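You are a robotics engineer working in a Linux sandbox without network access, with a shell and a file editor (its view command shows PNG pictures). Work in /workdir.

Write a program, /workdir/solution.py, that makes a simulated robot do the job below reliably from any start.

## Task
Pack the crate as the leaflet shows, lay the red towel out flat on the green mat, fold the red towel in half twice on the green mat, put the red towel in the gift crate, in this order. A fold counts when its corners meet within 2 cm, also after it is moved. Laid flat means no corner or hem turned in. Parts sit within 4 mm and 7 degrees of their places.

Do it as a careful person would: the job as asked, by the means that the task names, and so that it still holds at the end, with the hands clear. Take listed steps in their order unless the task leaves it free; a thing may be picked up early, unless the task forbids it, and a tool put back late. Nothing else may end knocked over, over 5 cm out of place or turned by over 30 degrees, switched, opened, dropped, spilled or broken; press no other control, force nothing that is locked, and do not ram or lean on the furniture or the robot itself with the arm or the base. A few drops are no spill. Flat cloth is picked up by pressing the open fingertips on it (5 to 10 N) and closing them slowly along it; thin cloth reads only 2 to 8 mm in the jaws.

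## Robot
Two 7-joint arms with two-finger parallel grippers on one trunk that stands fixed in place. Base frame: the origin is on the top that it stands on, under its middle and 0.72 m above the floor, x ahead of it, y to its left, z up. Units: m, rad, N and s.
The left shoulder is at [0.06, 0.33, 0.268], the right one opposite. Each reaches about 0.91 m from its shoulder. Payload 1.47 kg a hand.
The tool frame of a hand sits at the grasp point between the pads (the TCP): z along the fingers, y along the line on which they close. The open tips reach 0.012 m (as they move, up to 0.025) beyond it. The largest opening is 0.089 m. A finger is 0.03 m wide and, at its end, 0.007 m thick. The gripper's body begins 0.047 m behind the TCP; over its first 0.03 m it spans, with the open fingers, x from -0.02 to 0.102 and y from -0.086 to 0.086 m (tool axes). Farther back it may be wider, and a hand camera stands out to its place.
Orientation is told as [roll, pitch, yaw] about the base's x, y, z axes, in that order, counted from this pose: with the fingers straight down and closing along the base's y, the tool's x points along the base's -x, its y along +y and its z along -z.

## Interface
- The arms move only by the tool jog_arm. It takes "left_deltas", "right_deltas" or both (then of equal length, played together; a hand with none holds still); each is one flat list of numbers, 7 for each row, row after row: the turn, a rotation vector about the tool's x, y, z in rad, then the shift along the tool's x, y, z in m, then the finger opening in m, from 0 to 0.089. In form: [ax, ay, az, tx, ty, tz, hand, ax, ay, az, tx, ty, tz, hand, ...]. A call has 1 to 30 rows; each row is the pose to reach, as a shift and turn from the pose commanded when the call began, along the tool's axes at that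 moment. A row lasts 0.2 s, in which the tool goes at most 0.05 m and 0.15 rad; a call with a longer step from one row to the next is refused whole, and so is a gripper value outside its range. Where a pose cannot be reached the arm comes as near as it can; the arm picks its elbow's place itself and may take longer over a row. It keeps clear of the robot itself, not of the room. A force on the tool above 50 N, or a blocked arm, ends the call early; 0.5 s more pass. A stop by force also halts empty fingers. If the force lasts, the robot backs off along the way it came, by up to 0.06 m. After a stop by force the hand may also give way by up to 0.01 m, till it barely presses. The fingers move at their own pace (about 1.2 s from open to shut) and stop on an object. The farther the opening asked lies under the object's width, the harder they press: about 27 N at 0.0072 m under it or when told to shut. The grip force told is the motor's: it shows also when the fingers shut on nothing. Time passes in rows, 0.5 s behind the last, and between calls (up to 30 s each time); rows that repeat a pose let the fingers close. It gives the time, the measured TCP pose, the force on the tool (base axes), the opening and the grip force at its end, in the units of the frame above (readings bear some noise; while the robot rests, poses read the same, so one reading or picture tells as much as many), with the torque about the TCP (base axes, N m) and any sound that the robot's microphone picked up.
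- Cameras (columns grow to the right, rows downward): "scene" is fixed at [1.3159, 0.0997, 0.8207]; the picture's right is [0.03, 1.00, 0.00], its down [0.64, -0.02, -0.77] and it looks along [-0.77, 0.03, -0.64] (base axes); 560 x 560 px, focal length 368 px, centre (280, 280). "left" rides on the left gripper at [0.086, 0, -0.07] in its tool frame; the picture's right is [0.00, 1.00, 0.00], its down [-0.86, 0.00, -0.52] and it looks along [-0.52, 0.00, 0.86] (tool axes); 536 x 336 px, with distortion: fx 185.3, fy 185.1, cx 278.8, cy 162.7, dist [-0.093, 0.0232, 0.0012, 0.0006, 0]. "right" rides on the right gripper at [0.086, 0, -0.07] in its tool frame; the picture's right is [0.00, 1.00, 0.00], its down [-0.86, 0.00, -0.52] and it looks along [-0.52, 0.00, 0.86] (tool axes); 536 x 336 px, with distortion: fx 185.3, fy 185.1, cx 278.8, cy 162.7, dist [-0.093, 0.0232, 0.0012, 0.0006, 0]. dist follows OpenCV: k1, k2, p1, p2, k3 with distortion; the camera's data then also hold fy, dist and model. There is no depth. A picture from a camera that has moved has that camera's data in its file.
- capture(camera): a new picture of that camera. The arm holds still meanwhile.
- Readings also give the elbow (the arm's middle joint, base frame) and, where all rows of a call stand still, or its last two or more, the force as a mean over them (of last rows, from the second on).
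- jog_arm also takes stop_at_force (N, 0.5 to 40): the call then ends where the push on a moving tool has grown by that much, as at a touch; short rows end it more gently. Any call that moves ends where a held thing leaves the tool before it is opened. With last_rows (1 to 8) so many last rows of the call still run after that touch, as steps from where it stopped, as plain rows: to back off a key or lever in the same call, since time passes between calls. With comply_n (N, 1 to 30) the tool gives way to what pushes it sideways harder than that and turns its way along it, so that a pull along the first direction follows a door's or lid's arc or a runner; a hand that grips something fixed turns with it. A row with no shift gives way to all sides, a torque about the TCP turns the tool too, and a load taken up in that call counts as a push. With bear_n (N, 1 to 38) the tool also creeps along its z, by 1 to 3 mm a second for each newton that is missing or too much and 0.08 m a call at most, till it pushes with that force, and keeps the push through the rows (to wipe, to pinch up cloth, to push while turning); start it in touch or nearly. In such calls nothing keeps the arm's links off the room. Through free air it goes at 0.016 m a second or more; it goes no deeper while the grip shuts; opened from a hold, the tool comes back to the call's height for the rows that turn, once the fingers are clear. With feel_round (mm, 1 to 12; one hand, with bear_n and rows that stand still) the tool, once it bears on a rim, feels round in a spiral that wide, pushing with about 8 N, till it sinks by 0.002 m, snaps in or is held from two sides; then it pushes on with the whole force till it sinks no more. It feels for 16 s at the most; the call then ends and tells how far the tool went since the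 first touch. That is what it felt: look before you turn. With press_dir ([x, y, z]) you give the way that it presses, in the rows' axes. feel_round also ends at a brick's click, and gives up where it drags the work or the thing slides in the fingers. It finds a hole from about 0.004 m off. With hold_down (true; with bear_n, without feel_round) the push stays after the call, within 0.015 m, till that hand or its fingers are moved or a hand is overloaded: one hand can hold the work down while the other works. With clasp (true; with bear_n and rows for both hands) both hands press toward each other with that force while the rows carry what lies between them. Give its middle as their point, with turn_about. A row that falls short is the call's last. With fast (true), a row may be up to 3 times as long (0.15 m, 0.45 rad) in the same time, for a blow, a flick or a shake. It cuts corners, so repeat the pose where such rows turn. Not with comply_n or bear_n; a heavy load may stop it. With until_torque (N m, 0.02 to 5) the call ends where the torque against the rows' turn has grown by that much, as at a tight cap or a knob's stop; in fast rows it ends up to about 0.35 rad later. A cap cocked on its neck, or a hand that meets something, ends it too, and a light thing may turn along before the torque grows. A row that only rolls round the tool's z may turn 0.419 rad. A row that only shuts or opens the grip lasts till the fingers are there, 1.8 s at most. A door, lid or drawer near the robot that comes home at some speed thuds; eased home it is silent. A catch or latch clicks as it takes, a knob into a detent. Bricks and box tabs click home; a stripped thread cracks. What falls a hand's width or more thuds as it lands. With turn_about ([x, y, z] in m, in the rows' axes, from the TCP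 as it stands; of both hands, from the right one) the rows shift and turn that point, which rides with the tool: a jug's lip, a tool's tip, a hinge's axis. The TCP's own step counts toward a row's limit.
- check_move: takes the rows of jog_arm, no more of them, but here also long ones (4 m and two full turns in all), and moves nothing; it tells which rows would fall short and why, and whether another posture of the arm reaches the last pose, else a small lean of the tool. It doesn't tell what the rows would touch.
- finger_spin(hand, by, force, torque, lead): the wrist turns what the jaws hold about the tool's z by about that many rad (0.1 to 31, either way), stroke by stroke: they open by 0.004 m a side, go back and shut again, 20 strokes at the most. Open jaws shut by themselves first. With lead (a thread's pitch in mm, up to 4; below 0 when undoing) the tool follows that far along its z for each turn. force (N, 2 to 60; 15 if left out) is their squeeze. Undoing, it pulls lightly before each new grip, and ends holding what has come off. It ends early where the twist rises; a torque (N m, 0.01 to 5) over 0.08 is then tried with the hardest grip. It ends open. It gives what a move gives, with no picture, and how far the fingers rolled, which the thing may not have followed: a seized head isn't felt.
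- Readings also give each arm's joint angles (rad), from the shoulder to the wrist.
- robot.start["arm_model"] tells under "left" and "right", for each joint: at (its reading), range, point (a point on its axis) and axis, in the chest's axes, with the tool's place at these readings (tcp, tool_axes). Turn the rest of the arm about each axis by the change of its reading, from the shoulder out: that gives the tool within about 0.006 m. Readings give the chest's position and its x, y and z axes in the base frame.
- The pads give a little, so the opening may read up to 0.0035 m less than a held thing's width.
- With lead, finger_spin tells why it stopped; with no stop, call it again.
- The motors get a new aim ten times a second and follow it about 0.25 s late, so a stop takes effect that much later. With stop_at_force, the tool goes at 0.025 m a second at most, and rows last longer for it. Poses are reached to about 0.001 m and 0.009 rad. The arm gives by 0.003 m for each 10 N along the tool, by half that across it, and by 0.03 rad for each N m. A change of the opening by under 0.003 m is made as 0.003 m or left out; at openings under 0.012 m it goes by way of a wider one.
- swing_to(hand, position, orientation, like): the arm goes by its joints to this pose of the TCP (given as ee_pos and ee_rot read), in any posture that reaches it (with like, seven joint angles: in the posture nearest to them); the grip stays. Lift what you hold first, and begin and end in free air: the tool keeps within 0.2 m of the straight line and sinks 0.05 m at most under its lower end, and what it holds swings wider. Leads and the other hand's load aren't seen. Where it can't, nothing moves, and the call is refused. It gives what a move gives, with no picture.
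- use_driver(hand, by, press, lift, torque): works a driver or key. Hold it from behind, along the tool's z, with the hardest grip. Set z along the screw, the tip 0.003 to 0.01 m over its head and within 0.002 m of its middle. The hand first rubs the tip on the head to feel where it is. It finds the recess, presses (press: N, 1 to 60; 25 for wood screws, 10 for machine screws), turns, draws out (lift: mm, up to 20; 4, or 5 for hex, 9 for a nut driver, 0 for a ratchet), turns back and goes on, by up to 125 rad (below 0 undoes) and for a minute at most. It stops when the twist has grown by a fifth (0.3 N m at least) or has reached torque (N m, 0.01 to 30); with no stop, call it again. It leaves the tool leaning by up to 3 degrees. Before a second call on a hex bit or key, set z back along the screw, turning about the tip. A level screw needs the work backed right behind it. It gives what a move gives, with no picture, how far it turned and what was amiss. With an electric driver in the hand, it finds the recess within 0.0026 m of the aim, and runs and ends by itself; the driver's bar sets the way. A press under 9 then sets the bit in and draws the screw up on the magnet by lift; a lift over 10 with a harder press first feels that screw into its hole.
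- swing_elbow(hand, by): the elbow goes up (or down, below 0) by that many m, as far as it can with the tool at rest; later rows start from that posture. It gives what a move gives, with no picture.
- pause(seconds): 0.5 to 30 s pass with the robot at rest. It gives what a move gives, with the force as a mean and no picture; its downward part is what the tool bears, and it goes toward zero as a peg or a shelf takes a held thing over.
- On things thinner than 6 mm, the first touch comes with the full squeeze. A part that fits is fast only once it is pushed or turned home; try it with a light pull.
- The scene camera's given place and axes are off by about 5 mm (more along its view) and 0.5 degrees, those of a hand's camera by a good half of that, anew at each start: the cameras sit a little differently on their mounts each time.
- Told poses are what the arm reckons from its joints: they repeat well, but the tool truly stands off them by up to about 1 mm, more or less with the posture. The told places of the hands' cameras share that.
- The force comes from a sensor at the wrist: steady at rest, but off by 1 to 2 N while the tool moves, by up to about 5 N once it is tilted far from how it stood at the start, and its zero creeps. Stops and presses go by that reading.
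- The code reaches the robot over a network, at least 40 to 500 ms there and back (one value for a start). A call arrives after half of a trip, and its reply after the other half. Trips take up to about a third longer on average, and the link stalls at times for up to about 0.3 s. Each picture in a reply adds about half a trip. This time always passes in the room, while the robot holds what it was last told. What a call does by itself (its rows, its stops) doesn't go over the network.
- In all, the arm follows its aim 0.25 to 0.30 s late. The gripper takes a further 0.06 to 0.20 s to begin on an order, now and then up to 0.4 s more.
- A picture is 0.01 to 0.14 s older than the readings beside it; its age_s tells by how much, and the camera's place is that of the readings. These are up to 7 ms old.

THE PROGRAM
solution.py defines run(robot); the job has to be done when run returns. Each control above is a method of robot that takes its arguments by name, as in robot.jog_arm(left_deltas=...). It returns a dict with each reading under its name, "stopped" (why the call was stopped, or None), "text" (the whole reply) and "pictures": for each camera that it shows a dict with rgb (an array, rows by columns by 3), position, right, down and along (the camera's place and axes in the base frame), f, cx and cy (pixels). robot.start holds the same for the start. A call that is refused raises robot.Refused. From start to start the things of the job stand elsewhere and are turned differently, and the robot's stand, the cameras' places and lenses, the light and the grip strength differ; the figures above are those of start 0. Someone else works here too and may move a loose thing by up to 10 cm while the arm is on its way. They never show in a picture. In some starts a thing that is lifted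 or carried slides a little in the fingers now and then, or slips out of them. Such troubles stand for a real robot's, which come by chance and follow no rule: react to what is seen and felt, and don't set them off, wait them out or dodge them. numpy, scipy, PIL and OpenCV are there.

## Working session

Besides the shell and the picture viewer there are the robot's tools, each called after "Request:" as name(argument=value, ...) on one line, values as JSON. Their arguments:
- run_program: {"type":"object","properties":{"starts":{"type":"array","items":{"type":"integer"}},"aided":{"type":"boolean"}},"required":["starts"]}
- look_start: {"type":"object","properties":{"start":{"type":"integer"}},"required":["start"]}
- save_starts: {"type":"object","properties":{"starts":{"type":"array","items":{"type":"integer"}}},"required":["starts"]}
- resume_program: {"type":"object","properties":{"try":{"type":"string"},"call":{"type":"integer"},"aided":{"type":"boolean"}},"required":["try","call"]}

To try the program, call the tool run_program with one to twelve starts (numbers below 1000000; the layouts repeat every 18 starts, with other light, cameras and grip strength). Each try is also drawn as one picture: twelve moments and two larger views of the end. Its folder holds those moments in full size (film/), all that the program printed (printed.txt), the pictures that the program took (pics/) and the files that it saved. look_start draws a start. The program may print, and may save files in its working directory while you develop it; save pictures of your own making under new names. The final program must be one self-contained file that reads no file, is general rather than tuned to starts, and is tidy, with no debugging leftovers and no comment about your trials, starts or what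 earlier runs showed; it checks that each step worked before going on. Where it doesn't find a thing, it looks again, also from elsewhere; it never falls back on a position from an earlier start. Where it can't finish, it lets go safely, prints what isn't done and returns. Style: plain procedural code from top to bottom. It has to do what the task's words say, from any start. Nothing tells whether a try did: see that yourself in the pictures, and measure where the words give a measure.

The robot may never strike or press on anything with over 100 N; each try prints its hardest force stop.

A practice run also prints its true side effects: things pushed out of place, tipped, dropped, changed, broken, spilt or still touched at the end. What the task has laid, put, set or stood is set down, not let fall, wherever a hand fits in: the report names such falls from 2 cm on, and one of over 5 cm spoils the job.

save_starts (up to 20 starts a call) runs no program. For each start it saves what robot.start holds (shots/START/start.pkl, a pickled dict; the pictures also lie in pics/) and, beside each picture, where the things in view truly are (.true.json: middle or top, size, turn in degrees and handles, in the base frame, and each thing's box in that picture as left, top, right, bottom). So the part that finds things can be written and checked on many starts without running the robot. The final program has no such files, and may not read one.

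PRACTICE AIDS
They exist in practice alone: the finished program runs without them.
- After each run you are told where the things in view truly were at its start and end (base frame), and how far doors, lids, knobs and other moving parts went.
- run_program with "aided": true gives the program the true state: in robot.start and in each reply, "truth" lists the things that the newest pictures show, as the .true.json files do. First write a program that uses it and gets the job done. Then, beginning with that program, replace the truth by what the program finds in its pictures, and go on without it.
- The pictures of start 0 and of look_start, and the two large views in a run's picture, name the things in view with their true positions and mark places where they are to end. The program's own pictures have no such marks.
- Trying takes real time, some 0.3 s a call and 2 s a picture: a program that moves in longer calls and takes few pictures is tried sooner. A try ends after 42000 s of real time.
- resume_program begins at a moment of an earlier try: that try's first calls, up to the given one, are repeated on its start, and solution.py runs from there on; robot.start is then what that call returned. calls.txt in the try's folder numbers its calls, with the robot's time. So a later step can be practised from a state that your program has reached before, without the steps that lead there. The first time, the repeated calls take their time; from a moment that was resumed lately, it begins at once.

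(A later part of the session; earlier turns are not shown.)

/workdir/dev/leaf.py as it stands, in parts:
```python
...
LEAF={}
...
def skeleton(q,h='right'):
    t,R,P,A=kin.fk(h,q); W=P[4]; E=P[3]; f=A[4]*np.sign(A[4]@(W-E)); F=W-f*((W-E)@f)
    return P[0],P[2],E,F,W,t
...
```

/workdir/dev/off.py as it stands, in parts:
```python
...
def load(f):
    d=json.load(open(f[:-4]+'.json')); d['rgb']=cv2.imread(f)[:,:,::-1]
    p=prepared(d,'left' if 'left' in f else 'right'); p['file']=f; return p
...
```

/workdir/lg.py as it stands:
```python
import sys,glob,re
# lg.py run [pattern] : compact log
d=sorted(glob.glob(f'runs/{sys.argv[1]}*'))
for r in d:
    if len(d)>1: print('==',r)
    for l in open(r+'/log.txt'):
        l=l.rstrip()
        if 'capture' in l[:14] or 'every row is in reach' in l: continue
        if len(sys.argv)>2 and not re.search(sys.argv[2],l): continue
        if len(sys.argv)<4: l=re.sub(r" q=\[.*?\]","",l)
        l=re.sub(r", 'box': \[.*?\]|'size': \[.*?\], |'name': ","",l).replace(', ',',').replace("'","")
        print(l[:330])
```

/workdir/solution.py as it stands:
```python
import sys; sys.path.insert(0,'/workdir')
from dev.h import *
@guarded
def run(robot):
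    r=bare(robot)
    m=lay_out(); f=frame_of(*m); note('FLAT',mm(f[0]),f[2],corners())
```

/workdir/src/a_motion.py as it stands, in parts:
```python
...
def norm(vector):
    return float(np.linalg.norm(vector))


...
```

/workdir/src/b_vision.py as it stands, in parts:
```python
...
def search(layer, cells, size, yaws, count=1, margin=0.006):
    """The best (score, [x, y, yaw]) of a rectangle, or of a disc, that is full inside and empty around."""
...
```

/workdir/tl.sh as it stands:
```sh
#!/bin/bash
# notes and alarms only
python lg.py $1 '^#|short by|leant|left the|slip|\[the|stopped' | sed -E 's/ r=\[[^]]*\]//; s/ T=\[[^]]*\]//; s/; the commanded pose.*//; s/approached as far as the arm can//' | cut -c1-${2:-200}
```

```bash
cd /workdir; for s in 1 2; do ./tl.sh 073_start$s 260 | grep -v "force on the tool ch\|# crate\|# mat" | cut -c1-230; echo; done; cd dev; python rows.py '073_*' 0 4
```

```text
# map ((-6,73,1) (129,42,1) (-54,40,44) (-112,74,1),0.22,0.061)
# map ((-6,73,1) (129,42,1) (-54,40,44) (-112,74,1),0.22,0.061)
# gathered left (-91,72,2) 0.0025 28.1
# lowest (-160,52,424) 0.4440632963992859 ((-207,37,638) (-156,52,419) (-177,-80,526) (-157,14,871),0.14,0.882)
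# taut 0.4377845540083231 ((-95,153,338) (-274,6,356) (-127,117,167) (99,229,367),0.3,0.398)
# laid ((-45,-42,2) (-212,-199,11) (-173,62,1) (146,24,23),0.49,0.056)
# map ((-41,-40,2) (-188,-206,12) (-173,61,1) (148,26,46),0.54,0.049)
# row 12 1 (-145,31,2) (147,27,2)
# gathered left (147,27,2) 0.0123 26.4
# TROUBLE the right hand cannot reach the towel ((-38,-40,2) (-188,-205,16) (-173,61,1) (173,33,50),0.53,0.053)
# map ((-13,155,1) (-136,-194,13) (-156,76,1) (202,52,45),0.57,0.049)
# map ((-13,155,1) (-136,-194,13) (-156,76,1) (202,52,45),0.57,0.049)
# gathered left (-141,63,2) 0.0028 17.7
# lowest (-162,10,427) 0.43929152022101214 ((-144,48,437) (-258,37,645) (-168,13,878) (-210,18,491),0.11,0.881)
# taut 0.42112619137498414 ((-261,16,342) (24,206,310) (81,219,361) (-140,74,233),0.17,0.401)
# laid ((-192,-184,-2) (76,54,3) (140,21,18) (-153,-1,1),0.36,0.054)
# map ((-171,-173,1) (81,63,2) (204,39,39) (-151,2,1),0.41,0.045)
# map ((-171,-173,1) (81,63,2) (204,39,39) (-151,2,1),0.41,0.045)
# gathered left (-160,-164,2) 0.0039 21.5
# lowest (-190,0,428) 0.44010354686749714 ((-172,12,886) (-187,-12,494) (-189,-1,420) (-129,11,693),0.08,0.889)
# taut 0.4180155362910045 ((73,216,363) (-104,83,200) (-278,-5,378) (-23,223,264),0.23,0.402)
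# laid ((134,18,20) (-114,43,3) (-206,-192,33) (22,104,8),0.42,0.044)
# FAILED Trouble(the towel could not be laid flat) [(run,6),(lay_out,1435)]

# map ((-39,28,7) (35,-73,1) (-105,45,37) (-176,83,1),0.24,0.069)
# map ((-39,28,7) (35,-73,1) (-105,45,37) (-176,83,1),0.24,0.069)
# gathered left (-169,78,2) 0.0019 21.6
# lowest (-206,51,423) 0.4478109425600238 ((-201,-4,594) (-206,53,413) (-110,-11,518) (-175,11,862),0.16,0.867)
# taut 0.44280625581169736 ((6,171,166) (-281,6,346) (-128,73,219) (108,237,354),0.19,0.389)
# laid ((-45,148,1) (-222,-205,4) (-172,2,1) (151,28,10),0.52,0.043)
# map ((-34,153,1) (-186,-197,-2) (-166,1,1) (161,91,16),0.54,0.042)
# row 14 1 (-150,-177,2) (-14,127,2)
# gathered left (-14,127,2) 0.0025 21.9
# gathered right (-150,-177,2) 0.0028 9.4
# taut 0.37086406279519296 ((151,174,338) (-206,20,347) (-197,-1,135) (141,171,129),0.09,0.377)
# laid ((189,-81,1) (-197,-60,7) (-195,137,1) (199,110,12),0.8,0.033)
# map ((189,-93,2) (-192,-63,18) (-195,137,1) (199,110,12),0.86,0.029)
# spread (-1,10,0) [0.3882 0.2388] 0.997 [0.0044 0.0115 0.003  0.0033]
# spread (-1,10,0) [0.3882 0.2388] 0.997 [0.0044 0.0115 0.003  0.0033]
115 jog_a t=241.4 (4) l n=12 p=[0.1987,0.3696,0.1399] F=[-2.1,2.8,0.7] w=0.0 g=17.4  ["left hand out of reach,: row 9 (row 9: the arm would meet the robots body; short by 0.009 m and 0.052 rad)"]
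# TROUBLE the left arm could not go where it was sent ((189,-93,2) (-192,-63,18) (-195,137,1) (199,110,12),0.86,0.029)
118 jog_a t=245.4 (1) l n=3 p=[0.2975,0.3011,0.1801] F=[-2.2,2.9,0.5] w=0.04 g=0.1  [left hand out of reach,: row 3 (row 3: the arm would meet the other arm; short by 0.021 m and 0.0 rad)]
120 jog_a t=247.8 (1) l n=10 p=[0.2972,0.3013,0.1947] F=[-2.2,2.6,0.3] w=0.0887 g=0.1  [left hand out of reach,: row 1 (row 1: the arm would meet the other arm; short by 0.005 m and 0.0 rad)]
# TROUBLE the left arm could not go where it was sent ((189,-93,2) (-192,-63,18) (-195,137,1) (199,110,12),0.86,0.029)
122 jog_a t=250.3 (1) l n=3 p=[0.2972,0.3013,0.1947] F=[-2.2,2.6,0.5] w=0.04 g=0.0  [left hand out of reach,: row 1 (row 1: the arm would meet the other arm; short by 0.023 m and 0.0 rad)]
123 jog_a t=251.2 (1) l n=1 p=[0.2972,0.3013,0.1947] F=[-2.2,2.7,0.4] w=0.04 g=0.0  [left hand out of reach,: row 1 (row 1: the arm would meet the other arm; short by 0.021 m and 0.0 rad)]
# FAILED Trouble(the towel could not be laid flat) [(run,6),(lay_out,1435)]

7
```

View /workdir/viz/a.png

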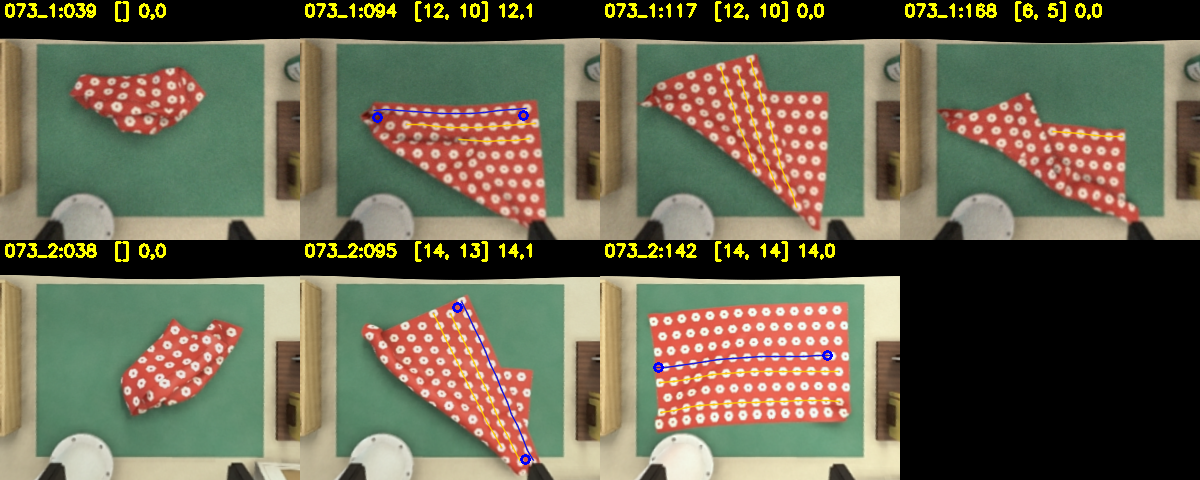

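```bash
cd /workdir; cat dev/leaf.py; cat dev/kin.py | head -40; python dev/leaf.py 073_start2 2>&1 | tail -20
```

```text
import sys; sys.path.insert(0,'/workdir')
import json,glob,pickle,re,numpy as np
from dev import kin
st=pickle.load(open('/workdir/shots/0/start.pkl','rb')); kin.load_arms(st)
LEAF={}
for s in range(18):
    for f in glob.glob(f'/workdir/shots/{s}/pics/*scene*.true.json'):
        d=json.load(open(f)); d=d if isinstance(d,list) else d['things']
        for t in d:
            if 'leaflet' in t['name']:
                y=np.radians(t['yaw']); a=np.array([np.cos(y),np.sin(y),0]); n=np.array([np.sin(y),-np.cos(y),0])
                LEAF[s]=np.array([t['centre'][0],t['centre'][1],0.265])-0.09*n+np.linspace(-.21,.21,43)[:,None]*a
def skeleton(q,h='right'):
    t,R,P,A=kin.fk(h,q); W=P[4]; E=P[3]; f=A[4]*np.sign(A[4]@(W-E)); F=W-f*((W-E)@f)
    return P[0],P[2],E,F,W,t
def clear(q,s):
    S,B,E,F,W,t=skeleton(q); out=[]
    for a,b in ((S,B),(F,W)):
        pts=a+np.linspace(0,1,35)[:,None]*(b-a); out.append(np.linalg.norm(pts[:,None]-LEAF[s],axis=-1).min())
    return np.round(out,3)
if __name__=='__main__':
    rows=[]
    for f in sorted(glob.glob('/workdir/runs/*/log.txt')):
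        s=int(f.split('start')[1].split('/')[0])%18
        if s not in LEAF or s==7: continue
        for l in open(f):
            m=re.search(r' r n=\d+ p=(\[[^]]*\]).* q=(\[[^]]*\])',l)
            if m: rows.append((clear(eval(m[2]),s)[1],clear(eval(m[2]),s)[0],f[14:24],l.split()[0],'right forearm leant' in l or 'right upper' in l,m[2]))
    rows.sort()
    seen=set()
    for r in rows[:120]:
        if (r[2],r[4]) not in seen: seen.add((r[2],r[4])); print(r)
    print(np.round(skeleton([0.43,1.14,0,1.27,0,0.86,0]),3))
import numpy as np, cv2
UP=np.array([0,0,1.]); R0=np.diag([-1.,1,-1])
ARM={}
def turn(v): return cv2.Rodrigues(np.asarray(v,float))[0]
def rotvec(R):
    from scipy.spatial.transform import Rotation
    return Rotation.from_matrix(R).as_rotvec()
def load_arms(start):
    chest=np.array(start['chest position'])
    for h in('left','right'):
        m=start['arm_model'][h]
        ARM[h]=dict(at=np.array(m['at']),rng=np.array(m['range']),pt=np.array(m['point'])+chest,ax=np.array([a/np.linalg.norm(a) for a in np.array(m['axis'])]),
                    tcp=np.array(m['tcp'])+chest,R=np.array(m['tool_axes']).T)
def fk(h,q):
    m=ARM[h]; R=np.eye(3); t=np.zeros(3); P=np.empty((7,3)); A=np.empty((7,3))
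    for i in range(7):
        P[i]=R@m['pt'][i]+t; A[i]=R@m['ax'][i]
        R=R@turn(m['ax'][i]*(q[i]-m['at'][i])); t=P[i]-R@m['pt'][i]
    return R@m['tcp']+t,R@m['R'],P,A
def ik(h,p,R,q,keep=1.0,iters=40):
    m=ARM[h]; q=np.array(q,float)
    for _ in range(iters):
        t,Rt,P,A=fk(h,q)
        e=np.r_[p-t,0.3*cv2.Rodrigues(R@Rt.T)[0].ravel(),-0.02*keep*q[2]]
        J=np.vstack([np.cross(A,t-P).T,0.3*A.T,[0,0,0.02*keep,0,0,0,0]])
        d=np.linalg.solve(J.T@J+1e-4*np.eye(7),J.T@e)
        q+=d*min(1,0.4/np.abs(d).max()) if np.abs(d).max()>0 else 0
        q[:6]=np.clip(q[:6],m['rng'][:6,0]+.02,m['rng'][:6,1]-.02)
        if np.abs(d).max()<2e-3: break
    return q,np.linalg.norm(e[:6])
def posture(h,p,R):
    s=ARM[h]['pt'][0]; w=p-0.247*R[:,2]-s
    head=np.arctan2(w[1],w[0]); sg=np.sign(ARM[h]['ax'][0,2])
    q=np.array([sg*head,0.0,0,1.9,0,1.2,0])
    Rt=fk(h,q)[1]; A=fk(h,q)[3]
    x=R[:,0]-np.dot(R[:,0],A[6])*A[6]
    q[6]=np.arctan2(np.cross(Rt[:,0],x)@A[6],Rt[:,0]@x)
    q,e=ik(h,p,R,q)
    q[6]=(q[6]+np.pi)%(2*np.pi)-np.pi
    return q,e
(np.float64(0.124), np.float64(0.265), '038_start4', '32', False, '[-1.31, -0.73, 2.26, 1.91, 0.75, 0.87, 0.56]')
(np.float64(0.125), np.float64(0.262), '036_start4', '12', False, '[-1.62, -0.57, 2.6, 1.97, 0.43, 0.72, -1.65]')
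(np.float64(0.127), np.float64(0.282), '068_start5', '49', False, '[1.04, -0.09, -0.3, 2.42, -0.43, -0.81, 0.28]')
(np.float64(0.128), np.float64(0.28), '030_start2', '25', False, '[1.47, -0.02, -0.52, 2.36, -0.13, -0.83, 0.08]')
(np.float64(0.129), np.float64(0.286), '035_start4', '9', False, '[-1.31, -0.32, 2.46, 2.11, 0.27, 0.81, 0.2]')
(np.float64(0.133), np.float64(0.28), '070_start2', '43', False, '[1.54, -0.34, -0.56, 2.57, -0.02, -0.52, -0.17]')
(np.float64(0.135), np.float64(0.137), '034_start4', '11', False, '[-1.85, -1.14, 2.62, 0.94, 0.52, 1.16, -0.4]')
(np.float64(0.135), np.float64(0.237), '069_start1', '197', False, '[1.26, -0.3, -0.16, 2.58, 0.12, -0.55, -0.14]')
(np.float64(0.135), np.float64(0.248), '071_start2', '431', False, '[0.91, 0.5, 0.23, 1.96, -0.18, 0.69, -1.11]')
(np.float64(0.136), np.float64(0.27), '071_start3', '288', False, '[1.18, -0.24, -0.37, 2.51, -0.36, -0.65, 0.18]')
(np.float64(0.137), np.float64(0.247), '030_start0', '32', False, '[0.28, 0.5, 0.74, 2.1, -0.86, 0.49, -0.71]')
(np.float64(0.138), np.float64(0.261), '071_start8', '439', False, '[1.06, -0.24, -0.16, 2.52, -0.22, -0.65, 0.12]')
(np.float64(0.14), np.float64(0.243), '039_start4', '25', False, '[-1.39, -0.86, 2.33, 1.69, 0.74, 0.93, -0.14]')
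(np.float64(0.14), np.float64(0.254), '071_start6', '293', False, '[0.83, -0.31, 0.38, 2.55, 0.26, -0.51, -0.09]')
[[ 0.06  -0.33   0.268]
 [ 0.302 -0.219  0.39 ]
 [ 0.322 -0.21   0.342]
 [ 0.374 -0.186  0.394]
 [ 0.582 -0.09   0.139]
 [ 0.622 -0.072 -0.115]]
```

```bash
cd /workdir; cat > dev/leaf2.py <<'EOF'
from leaf import *
for d in sorted(glob.glob(f'/workdir/runs/{sys.argv[1]}*')):
    s=int(d.split('start')[1])%18; rows=[]
    for l in open(d+'/log.txt'):
        m=re.search(r' r n=\d+ p=(\[[^]]*\]).* q=(\[[^]]*\])',l)
        if m:
            q=eval(m[2]); S,B,E,F,W,t=skeleton(q); c=[np.linalg.norm((a+np.linspace(0,1,35)[:,None]*(b-a))[:,None]-LEAF[s],axis=-1).min() for a,b in((S,B),(F,W),(W,t))]
            rows.append((round(min(c),3),np.round(c,3).tolist(),l.split()[0],m[1],m[2],'leant' in l))
    print(d[-11:],LEAF[s][[0,-1]].round(2).tolist()); [print(' ',r) for r in sorted(rows)[:int(sys.argv[2]) if len(sys.argv)>2 else 3]]
EOF
cd dev; python leaf2.py 073 5; grep -c leant ../runs/073*/log.txt; grep -o "leant[^;]*" ../runs/073*/log.txt | head; python - <<'EOF'
import json,glob
for s in range(18):
    for f in glob.glob(f'/workdir/shots/{s}/pics/*scene*.true.json'):
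        d=json.load(open(f)); d=d if isinstance(d,list) else d['things']
        print(s,[(t['centre'],t['yaw'],t['size']) for t in d if 'leaflet' in t['name']])
EOF
```

```text
/073_start1 [[0.45, -0.38, 0.26], [0.15, -0.09, 0.26]]
  (np.float64(0.103), [0.237, 0.339, 0.103], '44', '[0.3782, -0.4151, 0.3402]', '[-0.25, -0.51, -0.01, 2.2, -0.0, 1.45, 0.0]', False)
  (np.float64(0.103), [0.237, 0.341, 0.103], '82', '[0.3775, -0.415, 0.3393]', '[0.0, -0.52, -0.2, 2.2, -0.09, 1.46, 0.1]', False)
  (np.float64(0.104), [0.237, 0.34, 0.104], '139', '[0.3775, -0.4173, 0.3401]', '[-0.16, -0.5, -0.08, 2.19, -0.04, 1.46, 0.04]', False)
  (np.float64(0.104), [0.237, 0.34, 0.104], '151', '[0.378, -0.4169, 0.3401]', '[-0.16, -0.5, -0.08, 2.19, -0.04, 1.46, 0.04]', False)
  (np.float64(0.106), [0.237, 0.343, 0.106], '3', '[0.3782, -0.4152, 0.3402]', '[-0.25, -0.51, -0.01, 2.19, -0.0, 1.45, 0.0]', False)
/073_start2 [[0.45, -0.35, 0.26], [0.17, -0.04, 0.26]]
  (np.float64(0.102), [0.262, 0.102, 0.108], '65', '[0.2985, 0.0804, 0.0407]', '[0.54, 0.37, 0.5, 2.22, -0.31, 0.61, -0.53]', False)
  (np.float64(0.102), [0.262, 0.102, 0.108], '66', '[0.2979, 0.0806, 0.0413]', '[0.54, 0.37, 0.5, 2.22, -0.31, 0.61, -0.53]', False)
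  (np.float64(0.115), [0.246, 0.115, 0.13], '88', '[0.2699, 0.134, 0.0279]', '[0.65, 0.51, 0.5, 2.07, -0.38, 0.66, 0.18]', False)
  (np.float64(0.117), [0.246, 0.117, 0.132], '89', '[0.2722, 0.137, 0.0296]', '[0.66, 0.51, 0.5, 2.06, -0.38, 0.66, 0.18]', False)
  (np.float64(0.117), [0.28, 0.255, 0.117], '1', '[0.4361, -0.1934, 0.3397]', '[0.23, -0.72, 0.1, 2.57, 0.13, 0.69, -0.1]', False)
../runs/073_start1/log.txt:0
../runs/073_start2/log.txt:0
0 [([0.383, -0.143, 0.133], 133.0, [0.42, 0.193, 0.265])]
1 [([0.364, -0.171, 0.133], 135.0, [0.42, 0.193, 0.265])]
2 [([0.38, -0.133, 0.133], 132.0, [0.42, 0.193, 0.265])]
3 [([0.363, -0.118, 0.133], 138.0, [0.42, 0.193, 0.265])]
4 [([0.378, -0.112, 0.133], 135.0, [0.42, 0.193, 0.265])]
5 [([0.391, -0.132, 0.133], 136.0, [0.42, 0.193, 0.265])]
6 [([0.354, -0.123, 0.133], 142.0, [0.42, 0.193, 0.265])]
7 [([0.432, -0.325, 0.136], 89.0, [0.42, 0.193, 0.265])]
8 [([0.374, -0.138, 0.133], 139.0, [0.42, 0.193, 0.265])]
9 [([0.344, -0.117, 0.133], 139.0, [0.42, 0.193, 0.265])]
10 [([0.331, -0.102, 0.133], 136.0, [0.42, 0.193, 0.265])]
12 [([0.379, -0.135, 0.133], 139.0, [0.42, 0.193, 0.265])]
13 [([0.409, -0.148, 0.133], 136.0, [0.42, 0.193, 0.265])]
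14 []
15 [([0.378, -0.153, 0.133], 140.0, [0.42, 0.193, 0.265])]
16 [([0.41, -0.147, 0.133], 136.0, [0.42, 0.193, 0.265])]
17 [([0.383, -0.15, 0.133], 137.0, [0.42, 0.193, 0.265])]
```

View /workdir/runs/073_start2/film.png

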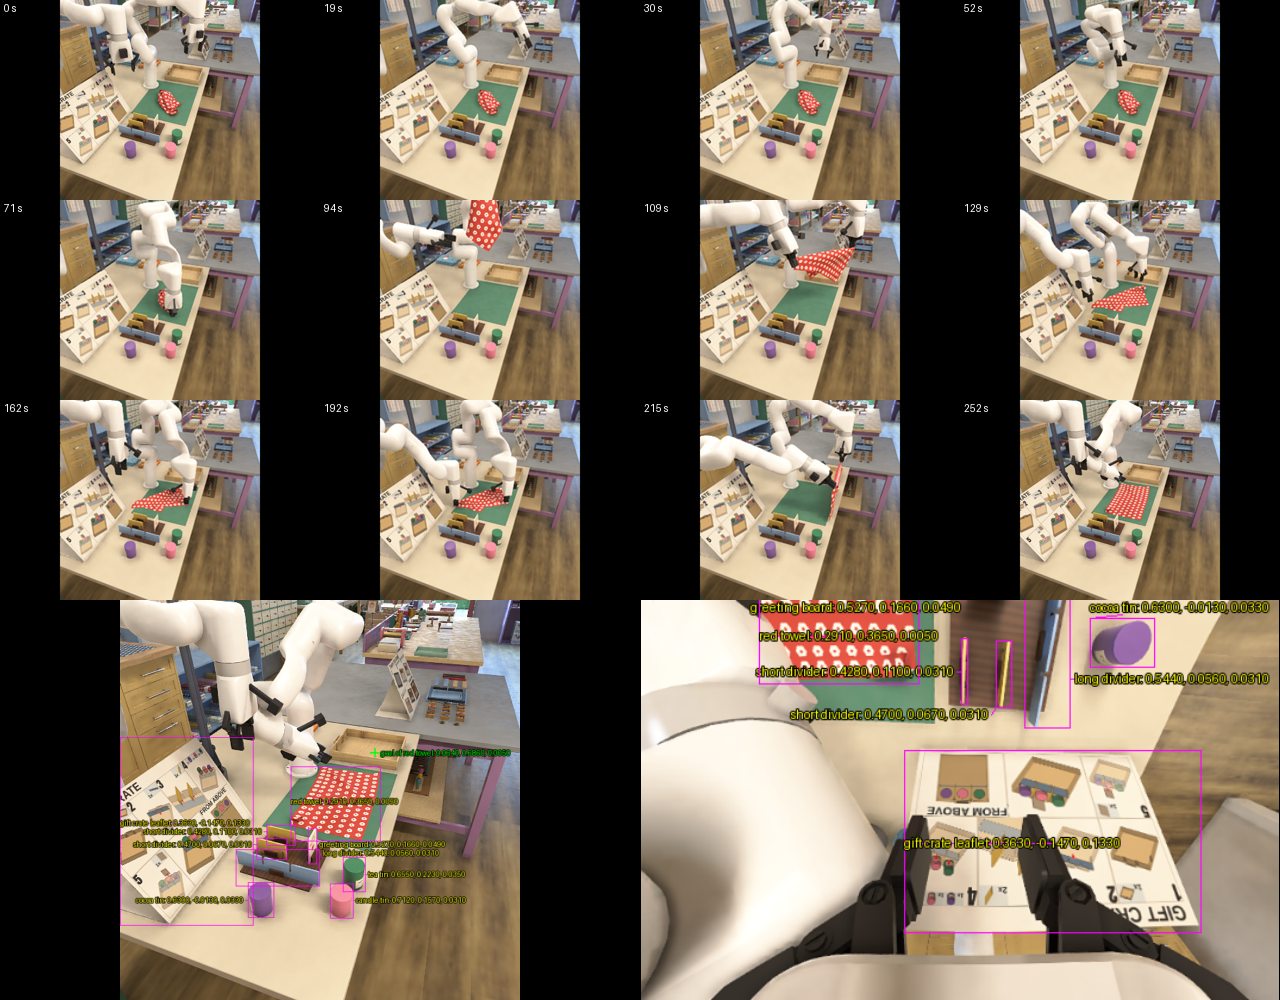

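```bash
cd /workdir; python lg.py 073_start2 | sed -n '/^# row/,/^# spread/p' | sed -E 's/ r=\[[^]]*\]//; s/ T=\[[^]]*\]//' | cut -c1-150
```

```text
# row 14 1 (-150,-177,2) (-14,127,2)
76 jog_a t=150.2 (4) l n=22 p=[0.3907,0.4482,0.1086] F=[0.5,0.0,-0.6] w=0.0465 g=0.1
77 swing t=151.3 (1) l n=0 p=[0.3904,0.4483,0.1086] F=[0.3,0.1,-0.7] w=0.0465 g=0.0 {by: 0.3} [left hand out of reach,approached as far as the arm can
78 jog_a t=154.8 (3) l n=14 p=[0.3905,0.4479,0.0437] F=[0.3,-0.1,-0.3] w=0.0465 g=0.1 {stop_at_force: 3.0}
79 jog_a t=157.9 (8) l n=19 p=[0.3907,0.4478,0.0281] F=[-0.3,0.2,0.9] w=0.0465 g=0.6 {stop_at_force: 3.0} ["stopped in row 13 (left hand): the force o
80 jog_a t=161.8 (20) l n=10 p=[0.3905,0.4485,0.0296] F=[-1.2,0.9,6.1] w=0.0112 g=0.0 {bear_n: 6.5}
81 jog_a t=162.7 (5) l n=1 p=[0.3901,0.4475,0.0317] F=[0.2,0.3,-0.3] w=0.0112 g=0.1
82 jog_a t=168.4 (29) l n=1 p=[0.3902,0.4475,0.0318] F=[0.3,0.0,-0.4] w=0.0028 g=10.6
83 jog_a t=169.4 (5) l n=1 p=[0.3902,0.4475,0.0317] F=[0.4,0.0,-0.3] w=0.0077 g=0.0
84 jog_a t=170.7 (6) l n=1 p=[0.3902,0.4475,0.0317] F=[0.2,0.1,-0.3] w=0.0025 g=22.2
85 jog_a t=171.6 (5) l n=1 p=[0.3901,0.4476,0.0422] F=[0.1,0.3,-0.4] w=0.0025 g=21.9
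# gathered left (-14,127,2) 0.0025 21.9
86 jog_a t=173.9 (11) r n=8 p=[0.2703,0.134,0.1089] F=[-0.1,0.2,0.0] w=0.0465 g=0.0
87 jog_a t=177.4 (17) r n=14 p=[0.2704,0.1336,0.0433] F=[-0.1,0.2,0.3] w=0.0465 g=0.1 {stop_at_force: 3.0}
88 jog_a t=180.7 (18) r n=19 p=[0.2699,0.134,0.0279] F=[-0.5,-0.3,1.2] w=0.0465 g=0.1 {stop_at_force: 3.0} ["stopped in row 14 (right hand): the force
89 jog_a t=185.2 (28) r n=10 p=[0.2722,0.137,0.0296] F=[-0.2,-1.6,7.0] w=0.0133 g=0.1 {bear_n: 6.5}
90 jog_a t=186.1 (6) r n=1 p=[0.2716,0.1353,0.0304] F=[0.6,0.5,1.4] w=0.0127 g=0.1
91 jog_a t=191.8 (35) r n=1 p=[0.2712,0.1355,0.0306] F=[-0.6,0.5,1.1] w=0.0037 g=2.7
92 jog_a t=192.8 (7) r n=1 p=[0.2714,0.1354,0.0309] F=[0.3,0.0,0.7] w=0.0093 g=0.1
93 jog_a t=198.5 (38) r n=1 p=[0.2713,0.1355,0.0307] F=[-0.2,0.1,1.5] w=0.0031 g=9.3
94 jog_a t=199.4 (6) r n=1 p=[0.2712,0.135,0.04] F=[-0.2,0.5,0.1] w=0.0028 g=9.4
# gathered right (-150,-177,2) 0.0028 9.4
95 jog_a t=201.4 (12) l n=6 p=[0.39,0.4478,0.1999] F=[0.1,0.1,-0.6] w=0.0025 g=22.3
95 jog_a t=201.4 (12) r n=6 p=[0.2707,0.1354,0.1987] F=[-0.1,0.4,-0.2] w=0.0028 g=9.5
96 swing t=203.1 (9) l n=0 p=[0.3898,0.4474,0.1992] F=[0.4,-0.1,-0.5] w=0.0025 g=22.1 {by: 0.3} [left hand out of reach,approached as far as the arm c
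97 jog_a t=205.2 (14) l n=7 p=[0.4089,0.552,0.3037] F=[0.1,0.0,-0.5] w=0.0025 g=22.2
97 jog_a t=205.2 (14) r n=7 p=[0.4029,0.2117,0.3018] F=[0.0,0.9,-0.4] w=0.0028 g=9.6
98 jog_a t=206.9 (10) l n=5 p=[0.3133,0.5533,0.3833] F=[0.2,-0.1,-0.3] w=0.0025 g=21.3
98 jog_a t=206.9 (10) r n=5 p=[0.4243,0.2328,0.3821] F=[0.0,0.8,-0.1] w=0.0028 g=9.9
99 jog_a t=207.8 (5) l n=1 p=[0.311,0.5618,0.3836] F=[0.1,-0.1,-0.5] w=0.0025 g=22.0
100 jog_a t=208.7 (5) l n=1 p=[0.3087,0.5684,0.3833] F=[0.2,-0.2,-0.4] w=0.0025 g=21.9
101 jog_a t=209.6 (5) l n=1 p=[0.3059,0.5761,0.3831] F=[0.4,-0.3,-0.5] w=0.0025 g=21.9
102 jog_a t=210.5 (5) l n=1 p=[0.3036,0.5833,0.3832] F=[1.3,-2.6,-0.1] w=0.0025 g=22.3
# taut 0.37086406279519296 ((151,174,338) (-206,20,347) (-197,-1,135) (141,171,129),0.09,0.377)
103 jog_a t=212.9 (16) l n=7 p=[0.285,0.6168,0.3556] F=[0.5,-0.2,-0.4] w=0.0025 g=22.2
103 jog_a t=212.9 (16) r n=7 p=[0.5396,0.362,0.3543] F=[-0.4,0.5,-0.2] w=0.0028 g=9.6
104 jog_a t=214.8 (12) l n=6 p=[0.2849,0.6173,0.2546] F=[0.6,-0.5,-0.3] w=0.0025 g=21.5
104 jog_a t=214.8 (12) r n=6 p=[0.5393,0.3621,0.2551] F=[-0.3,1.1,-0.3] w=0.0028 g=9.8
105 jog_a t=218.3 (22) l n=14 p=[0.1393,0.4708,0.0659] F=[1.4,-1.1,0.2] w=0.0025 g=22.3
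105 jog_a t=218.3 (22) r n=14 p=[0.3945,0.2168,0.0659] F=[-0.4,0.8,0.4] w=0.0028 g=9.1
106 swing t=219.6 (9) r n=0 p=[0.3941,0.2168,0.0652] F=[-0.5,0.4,0.2] w=0.0028 g=9.7 {by: 0.3} [right hand out of reach,approached as far as the arm c
107 jog_a t=222.1 (18) l n=6 p=[0.1038,0.4367,0.04] F=[0.9,-1.2,4.8] w=0.0028 g=21.6
107 jog_a t=222.1 (18) r n=6 p=[0.3596,0.1815,0.0383] F=[0.5,0.8,0.9] w=0.0028 g=21.9
# laid ((189,-81,1) (-197,-60,7) (-195,137,1) (199,110,12),0.8,0.033)
108 jog_a t=224.7 (14) l n=1 p=[0.1034,0.4368,0.0411] F=[1.5,-1.4,0.5] w=0.0505 g=0.0
108 jog_a t=224.7 (14) r n=1 p=[0.3599,0.1817,0.0374] F=[-0.1,0.1,-0.3] w=0.0499 g=0.1
109 jog_a t=225.9 (5) l n=3 p=[0.116,0.4638,0.1025] F=[1.6,-1.6,0.5] w=0.0505 g=0.0
109 jog_a t=225.9 (5) r n=3 p=[0.3597,0.1818,0.1079] F=[-0.2,0.4,-0.3] w=0.0499 g=0.0
110 jog_a t=227.4 (1) l n=3 p=[0.159,0.57,0.1199] F=[1.8,-1.7,0.5] w=0.0505 g=0.1
111 jog_a t=231.1 (3) r n=15 p=[0.3888,0.0461,0.3399] F=[0.0,0.3,0.1] w=0.0499 g=0.0
112 jog_a t=235.4 (4) l n=18 p=[0.2554,0.3321,0.2747] F=[-0.5,0.4,-0.5] w=0.0887 g=0.1
113 swing t=237.1 (1) l n=0 p=[0.2555,0.3323,0.2749] F=[-0.3,0.2,-0.3] w=0.0887 g=0.0 {by: 0.3} [left hand out of reach,approached as far as the arm c
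# map ((189,-93,2) (-192,-63,18) (-195,137,1) (199,110,12),0.86,0.029)
# spread (-1,10,0) [0.3882 0.2388] 0.997 [0.0044 0.0115 0.003  0.0033]
```

```bash
cd /workdir; for r in 042 049 058 060; do echo "=== $r"; cat runs/${r}_start4/solution.py | grep -v "^import\|^from"; grep '^#' runs/${r}_start4/log.txt | cut -c1-160 | tail -14; done
```

```text
=== 042
@guarded
def run(robot):
    r=resumed(robot)
    pinch('left',M(-0.01,0.128),U,V,0.042); pinch('right',M(-0.01,-0.096),U,V,0.042); shot()
    (pr,ar),(pl,al)=aim('right'),aim('left')
    def go(u,z,lr,ll,step=0.03):
        carry({'right':(M(u,toM(pr)[1],z),tilt(ar,lr)),'left':(M(u,toM(pl)[1],z),tilt(al,ll))},step)
    go(-0.01,0.24,0.6*U,0*U); r.pause(seconds=1.5); shot(); shot('left')
    go(0.02,0.22,0.6*U,0*U); go(-0.03,0.17,0.4*U,0*U,0.015); shot()
    go(-0.19,0.04,-0.3*U,-0.3*U,0.02); shot('left')
    play({h:[(*aim(h),0.025)] for h in HANDS}); carry({h:(aim(h)[0]+0.08*UP,aim(h)[1]) for h in HANDS}); stand_by('right')
    cells,cloth=towel_map('left',M(-0.1,0.02)); note('fold',corners())
# pinched left (-10,128,0) 0.0023 28.4
# pinched right (-10,-96,0) 0.0023 28.0
# towel ('(168,163,1) (-191,160,1) (-190,-118,6) (164,-106,19)', 0.91, 0.026)
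# towel ('(-11,152,30) (-17,156,30) (-12,-118,36) (35,-106,45)', 0.07, 0.23)
# towel ('(-11,152,30) (-17,156,30) (-12,-118,36) (37,-106,45)', 0.07, 0.23)
# towel ('(30,156,2) (24,160,1) (23,-118,1) (33,-114,15)', 0.18, 0.161)
# towel ('(-24,165,2) (-29,168,1) (-18,-112,1) (-25,-103,22)', 0.48, 0.033)
# fold ('(-24,165,2) (-29,168,1) (-18,-112,1) (-25,-103,23)', 0.51, 0.026)
=== 049
def ext(w): return np.interp(w,[0.015,0.03,0.045,0.06,0.075,0.089],[0.025,0.0247,0.0235,0.0212,0.0172,0.0121])
def sweep(hand,middle,axes,span,end=0.0,shift=np.zeros(3),press=7):
    tips=lambda w,z: at_height(middle+(span-w)/2*shift,z)-ext(w)*axes[:,2]
    travel(hand,tips(span,0.022),axes,0.12,span); descend(hand,0.015,3,step=0.0015)
    z=(aim(hand)[0]+ext(span)*axes[:,2])[2]
    ws=np.r_[[span]*3,np.linspace(span,end,int((span-end)/0.005)+1)[1:],[end]*2]
    play({hand:[(tips(w,z),axes,w) for w in ws]},bear_n=press); note('swept',hand,opening(hand),force(hand),state['now'][hand+'_grip_force'])
    rise(hand,0.045)
@guarded
def run(robot):
    r=resumed(robot)
    v=0.027
    sweep('left',M(-0.022-0.044,v),tool_axes(rad(-135)),0.06,0.02,-U)
    sweep('left',M(-0.022-0.026,v),tool_axes(rad(-45),-0.25*U),0.05); shot('left')
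    sweep('right',M(-0.211,v),tool_axes(rad(135)),0.05); shot()
    (pr,ar),(pl,al)=aim('right'),aim('left')
    def go(v,z,lean,step=0.03):
        carry({'right':(M(toM(pr)[0],v,z),tilt(ar,lean)),'left':(M(toM(pl)[0],v,z),tilt(al,lean))},step)
    go(v,0.12,0*V); go(-0.07,0.19,0*V); r.pause(seconds=1.5); shot(); shot('left')
    go(-0.08,0.16,0*V); go(-0.04,0.115,0.1*V,0.015); shot()
    go(0.06,0.04,0.3*V,0.02); shot('left')
    play({h:[(*aim(h),0.03)] for h in HANDS}); carry({h:(aim(h)[0]+0.08*UP,aim(h)[1]) for h in HANDS}); stand_by('right')
    cells,cloth=towel_map('left',M(-0.1,0.0)); note('fold',corners())
    travel('left',*viewpoint(M(-0.1,0.02,0.2),rad(-45),0.35),0.12,OPEN); shot('left')
# swept left 0.0191 [-1.3  3.3  6.8] 0.4
# swept left 0.0059 [-0.5 -0.6  5.3] 4.8
# towel ('(-13,132,2) (-19,146,1) (-12,-91,1) (-22,-70,25)', 0.46, 0.04)
# swept right 0.0073 [-0.8 -0.7  6.8] 24.1
# towel ('(-18,134,3) (-19,146,1) (-18,-93,1) (-30,-74,22)', 0.44, 0.039)
# towel ('(-30,-62,48) (-19,-63,41) (-21,-81,42) (-32,-100,56)', 0.12, 0.184)
# towel ('(-30,-62,48) (-19,-63,41) (-21,-81,42) (-32,-100,56)', 0.12, 0.184)
# towel ('(-28,-43,1) (-21,-68,1) (-22,-83,1) (-33,-100,6)', 0.17, 0.11)
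# towel ('(-26,-28,1) (-20,-45,1) (-18,-48,2) (-30,-44,18)', 0.25, 0.038)
# fold ('(-26,-28,1) (-20,-44,1) (-18,-47,2) (-30,-44,16)', 0.25, 0.036)
# towel ('(-26,-28,1) (-20,-44,1) (-18,-47,2) (-30,-44,16)', 0.25, 0.036)
=== 058
@guarded
def run(robot):
    r=resumed(robot); h='left'; k=variant()
    lo=np.array([-0.2131,-0.0495]); hi=np.array([-0.0166,0.0919]); mid=(lo+hi)/2
    shift=np.array([0.385,0.065])-mid
    if k=='B': e,o,inw=np.array([hi[0],lo[1]]),np.array([lo[0],hi[1]]),np.array([-1,1.])
    if k=='C': o,e,inw=np.array([hi[0],lo[1]]),np.array([lo[0],hi[1]]),np.array([1,-1.])
    W=unit(inw[0]*U+inw[1]*V); D=unit(M(*o)-M(*e)); L=0.235
    ax=tool_axes(heading(U-V))
    sweep(h,M(*e)+0.028*W,ax,0.089,0.0); shot(h)
    move(h,M(*e,L+0.06)+0.7*L*D,step=0.02); r.pause(seconds=1); shot(); note(spread())
    far=M(*(o+shift))-0.01*D
    travel(h,far+(L+0.07)*UP,ax,L+0.07); r.pause(seconds=1); shot()
    move(h,far+(L+0.0)*UP,step=0.015); shot()
    move(h,M(*(e+shift),0.036)+0.028*W,step=0.012); shot()
    play({h:[(*aim(h),0.03)]}); rise(h,0.15); note(spread())
    travel('left',*viewpoint(M(0.385,0.06,0.22),rad(-135),0.35),0.12,OPEN); shot('left')
# variant B
# swept left 0.0116 [-1.  -0.5  9.5] 23.7
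# towel ('(-36,-32,26) (-22,-42,25) (-25,-36,47) (-29,-30,54)', 0.22, 0.057)
# towel ('(-150,44,280) (-135,35,279) (-137,40,301) (-143,45,308)', 0.11, 0.311)
# 32
# towel ('(294,129,291) (308,119,290) (306,124,312) (301,130,320)', 0.11, 0.323)
# towel ('(296,127,223) (310,119,222) (308,124,244) (303,129,251)', 0.11, 0.254)
# towel ('(465,13,24) (479,4,23) (477,8,45) (472,15,52)', 0.19, 0.062)
# 23
# towel ('(472,17,9) (486,8,3) (490,8,21) (491,16,21)', 0.21, 0.052)
=== 060
@guarded
def run(robot):
    r=resumed(robot); h='left'
    ax=tool_axes(heading(U+V)+np.pi)
    for p,f in (((0.478,0.02),6),((0.483,0.012),15)):
        travel(h,M(*p,0.08),ax,0.12,0.0); descend(h,0.01,f,step=0.003); note(corners(),force(h)); shot(); rise(h,0.12); r.pause(seconds=2); shot(); note(spread())
    travel('left',*viewpoint(M(0.40,0.06,0.13),rad(-45),0.6),0.12,OPEN); shot('left')
# ('(472,15,2) (486,4,3) (493,9,4) (494,15,6)', 0.22, 0.051) [0.7 1.  2.7]
# towel ('(472,15,2) (486,4,3) (493,9,4) (494,15,6)', 0.22, 0.051)
# towel ('(471,13,3) (484,0,3) (491,4,3) (492,13,4)', 0.22, 0.05)
# 22
# ('(472,14,2) (486,1,2) (493,5,3) (494,13,4)', 0.22, 0.05) [-0.2  0.7  3.1]
# towel ('(472,14,3) (486,1,2) (493,5,3) (494,13,4)', 0.22, 0.05)
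# towel ('(472,13,3) (484,-1,3) (491,4,4) (493,12,4)', 0.22, 0.049)
# 22
# towel ('(472,14,3) (483,-1,3) (489,3,5) (489,13,5)', 0.22, 0.042)
```

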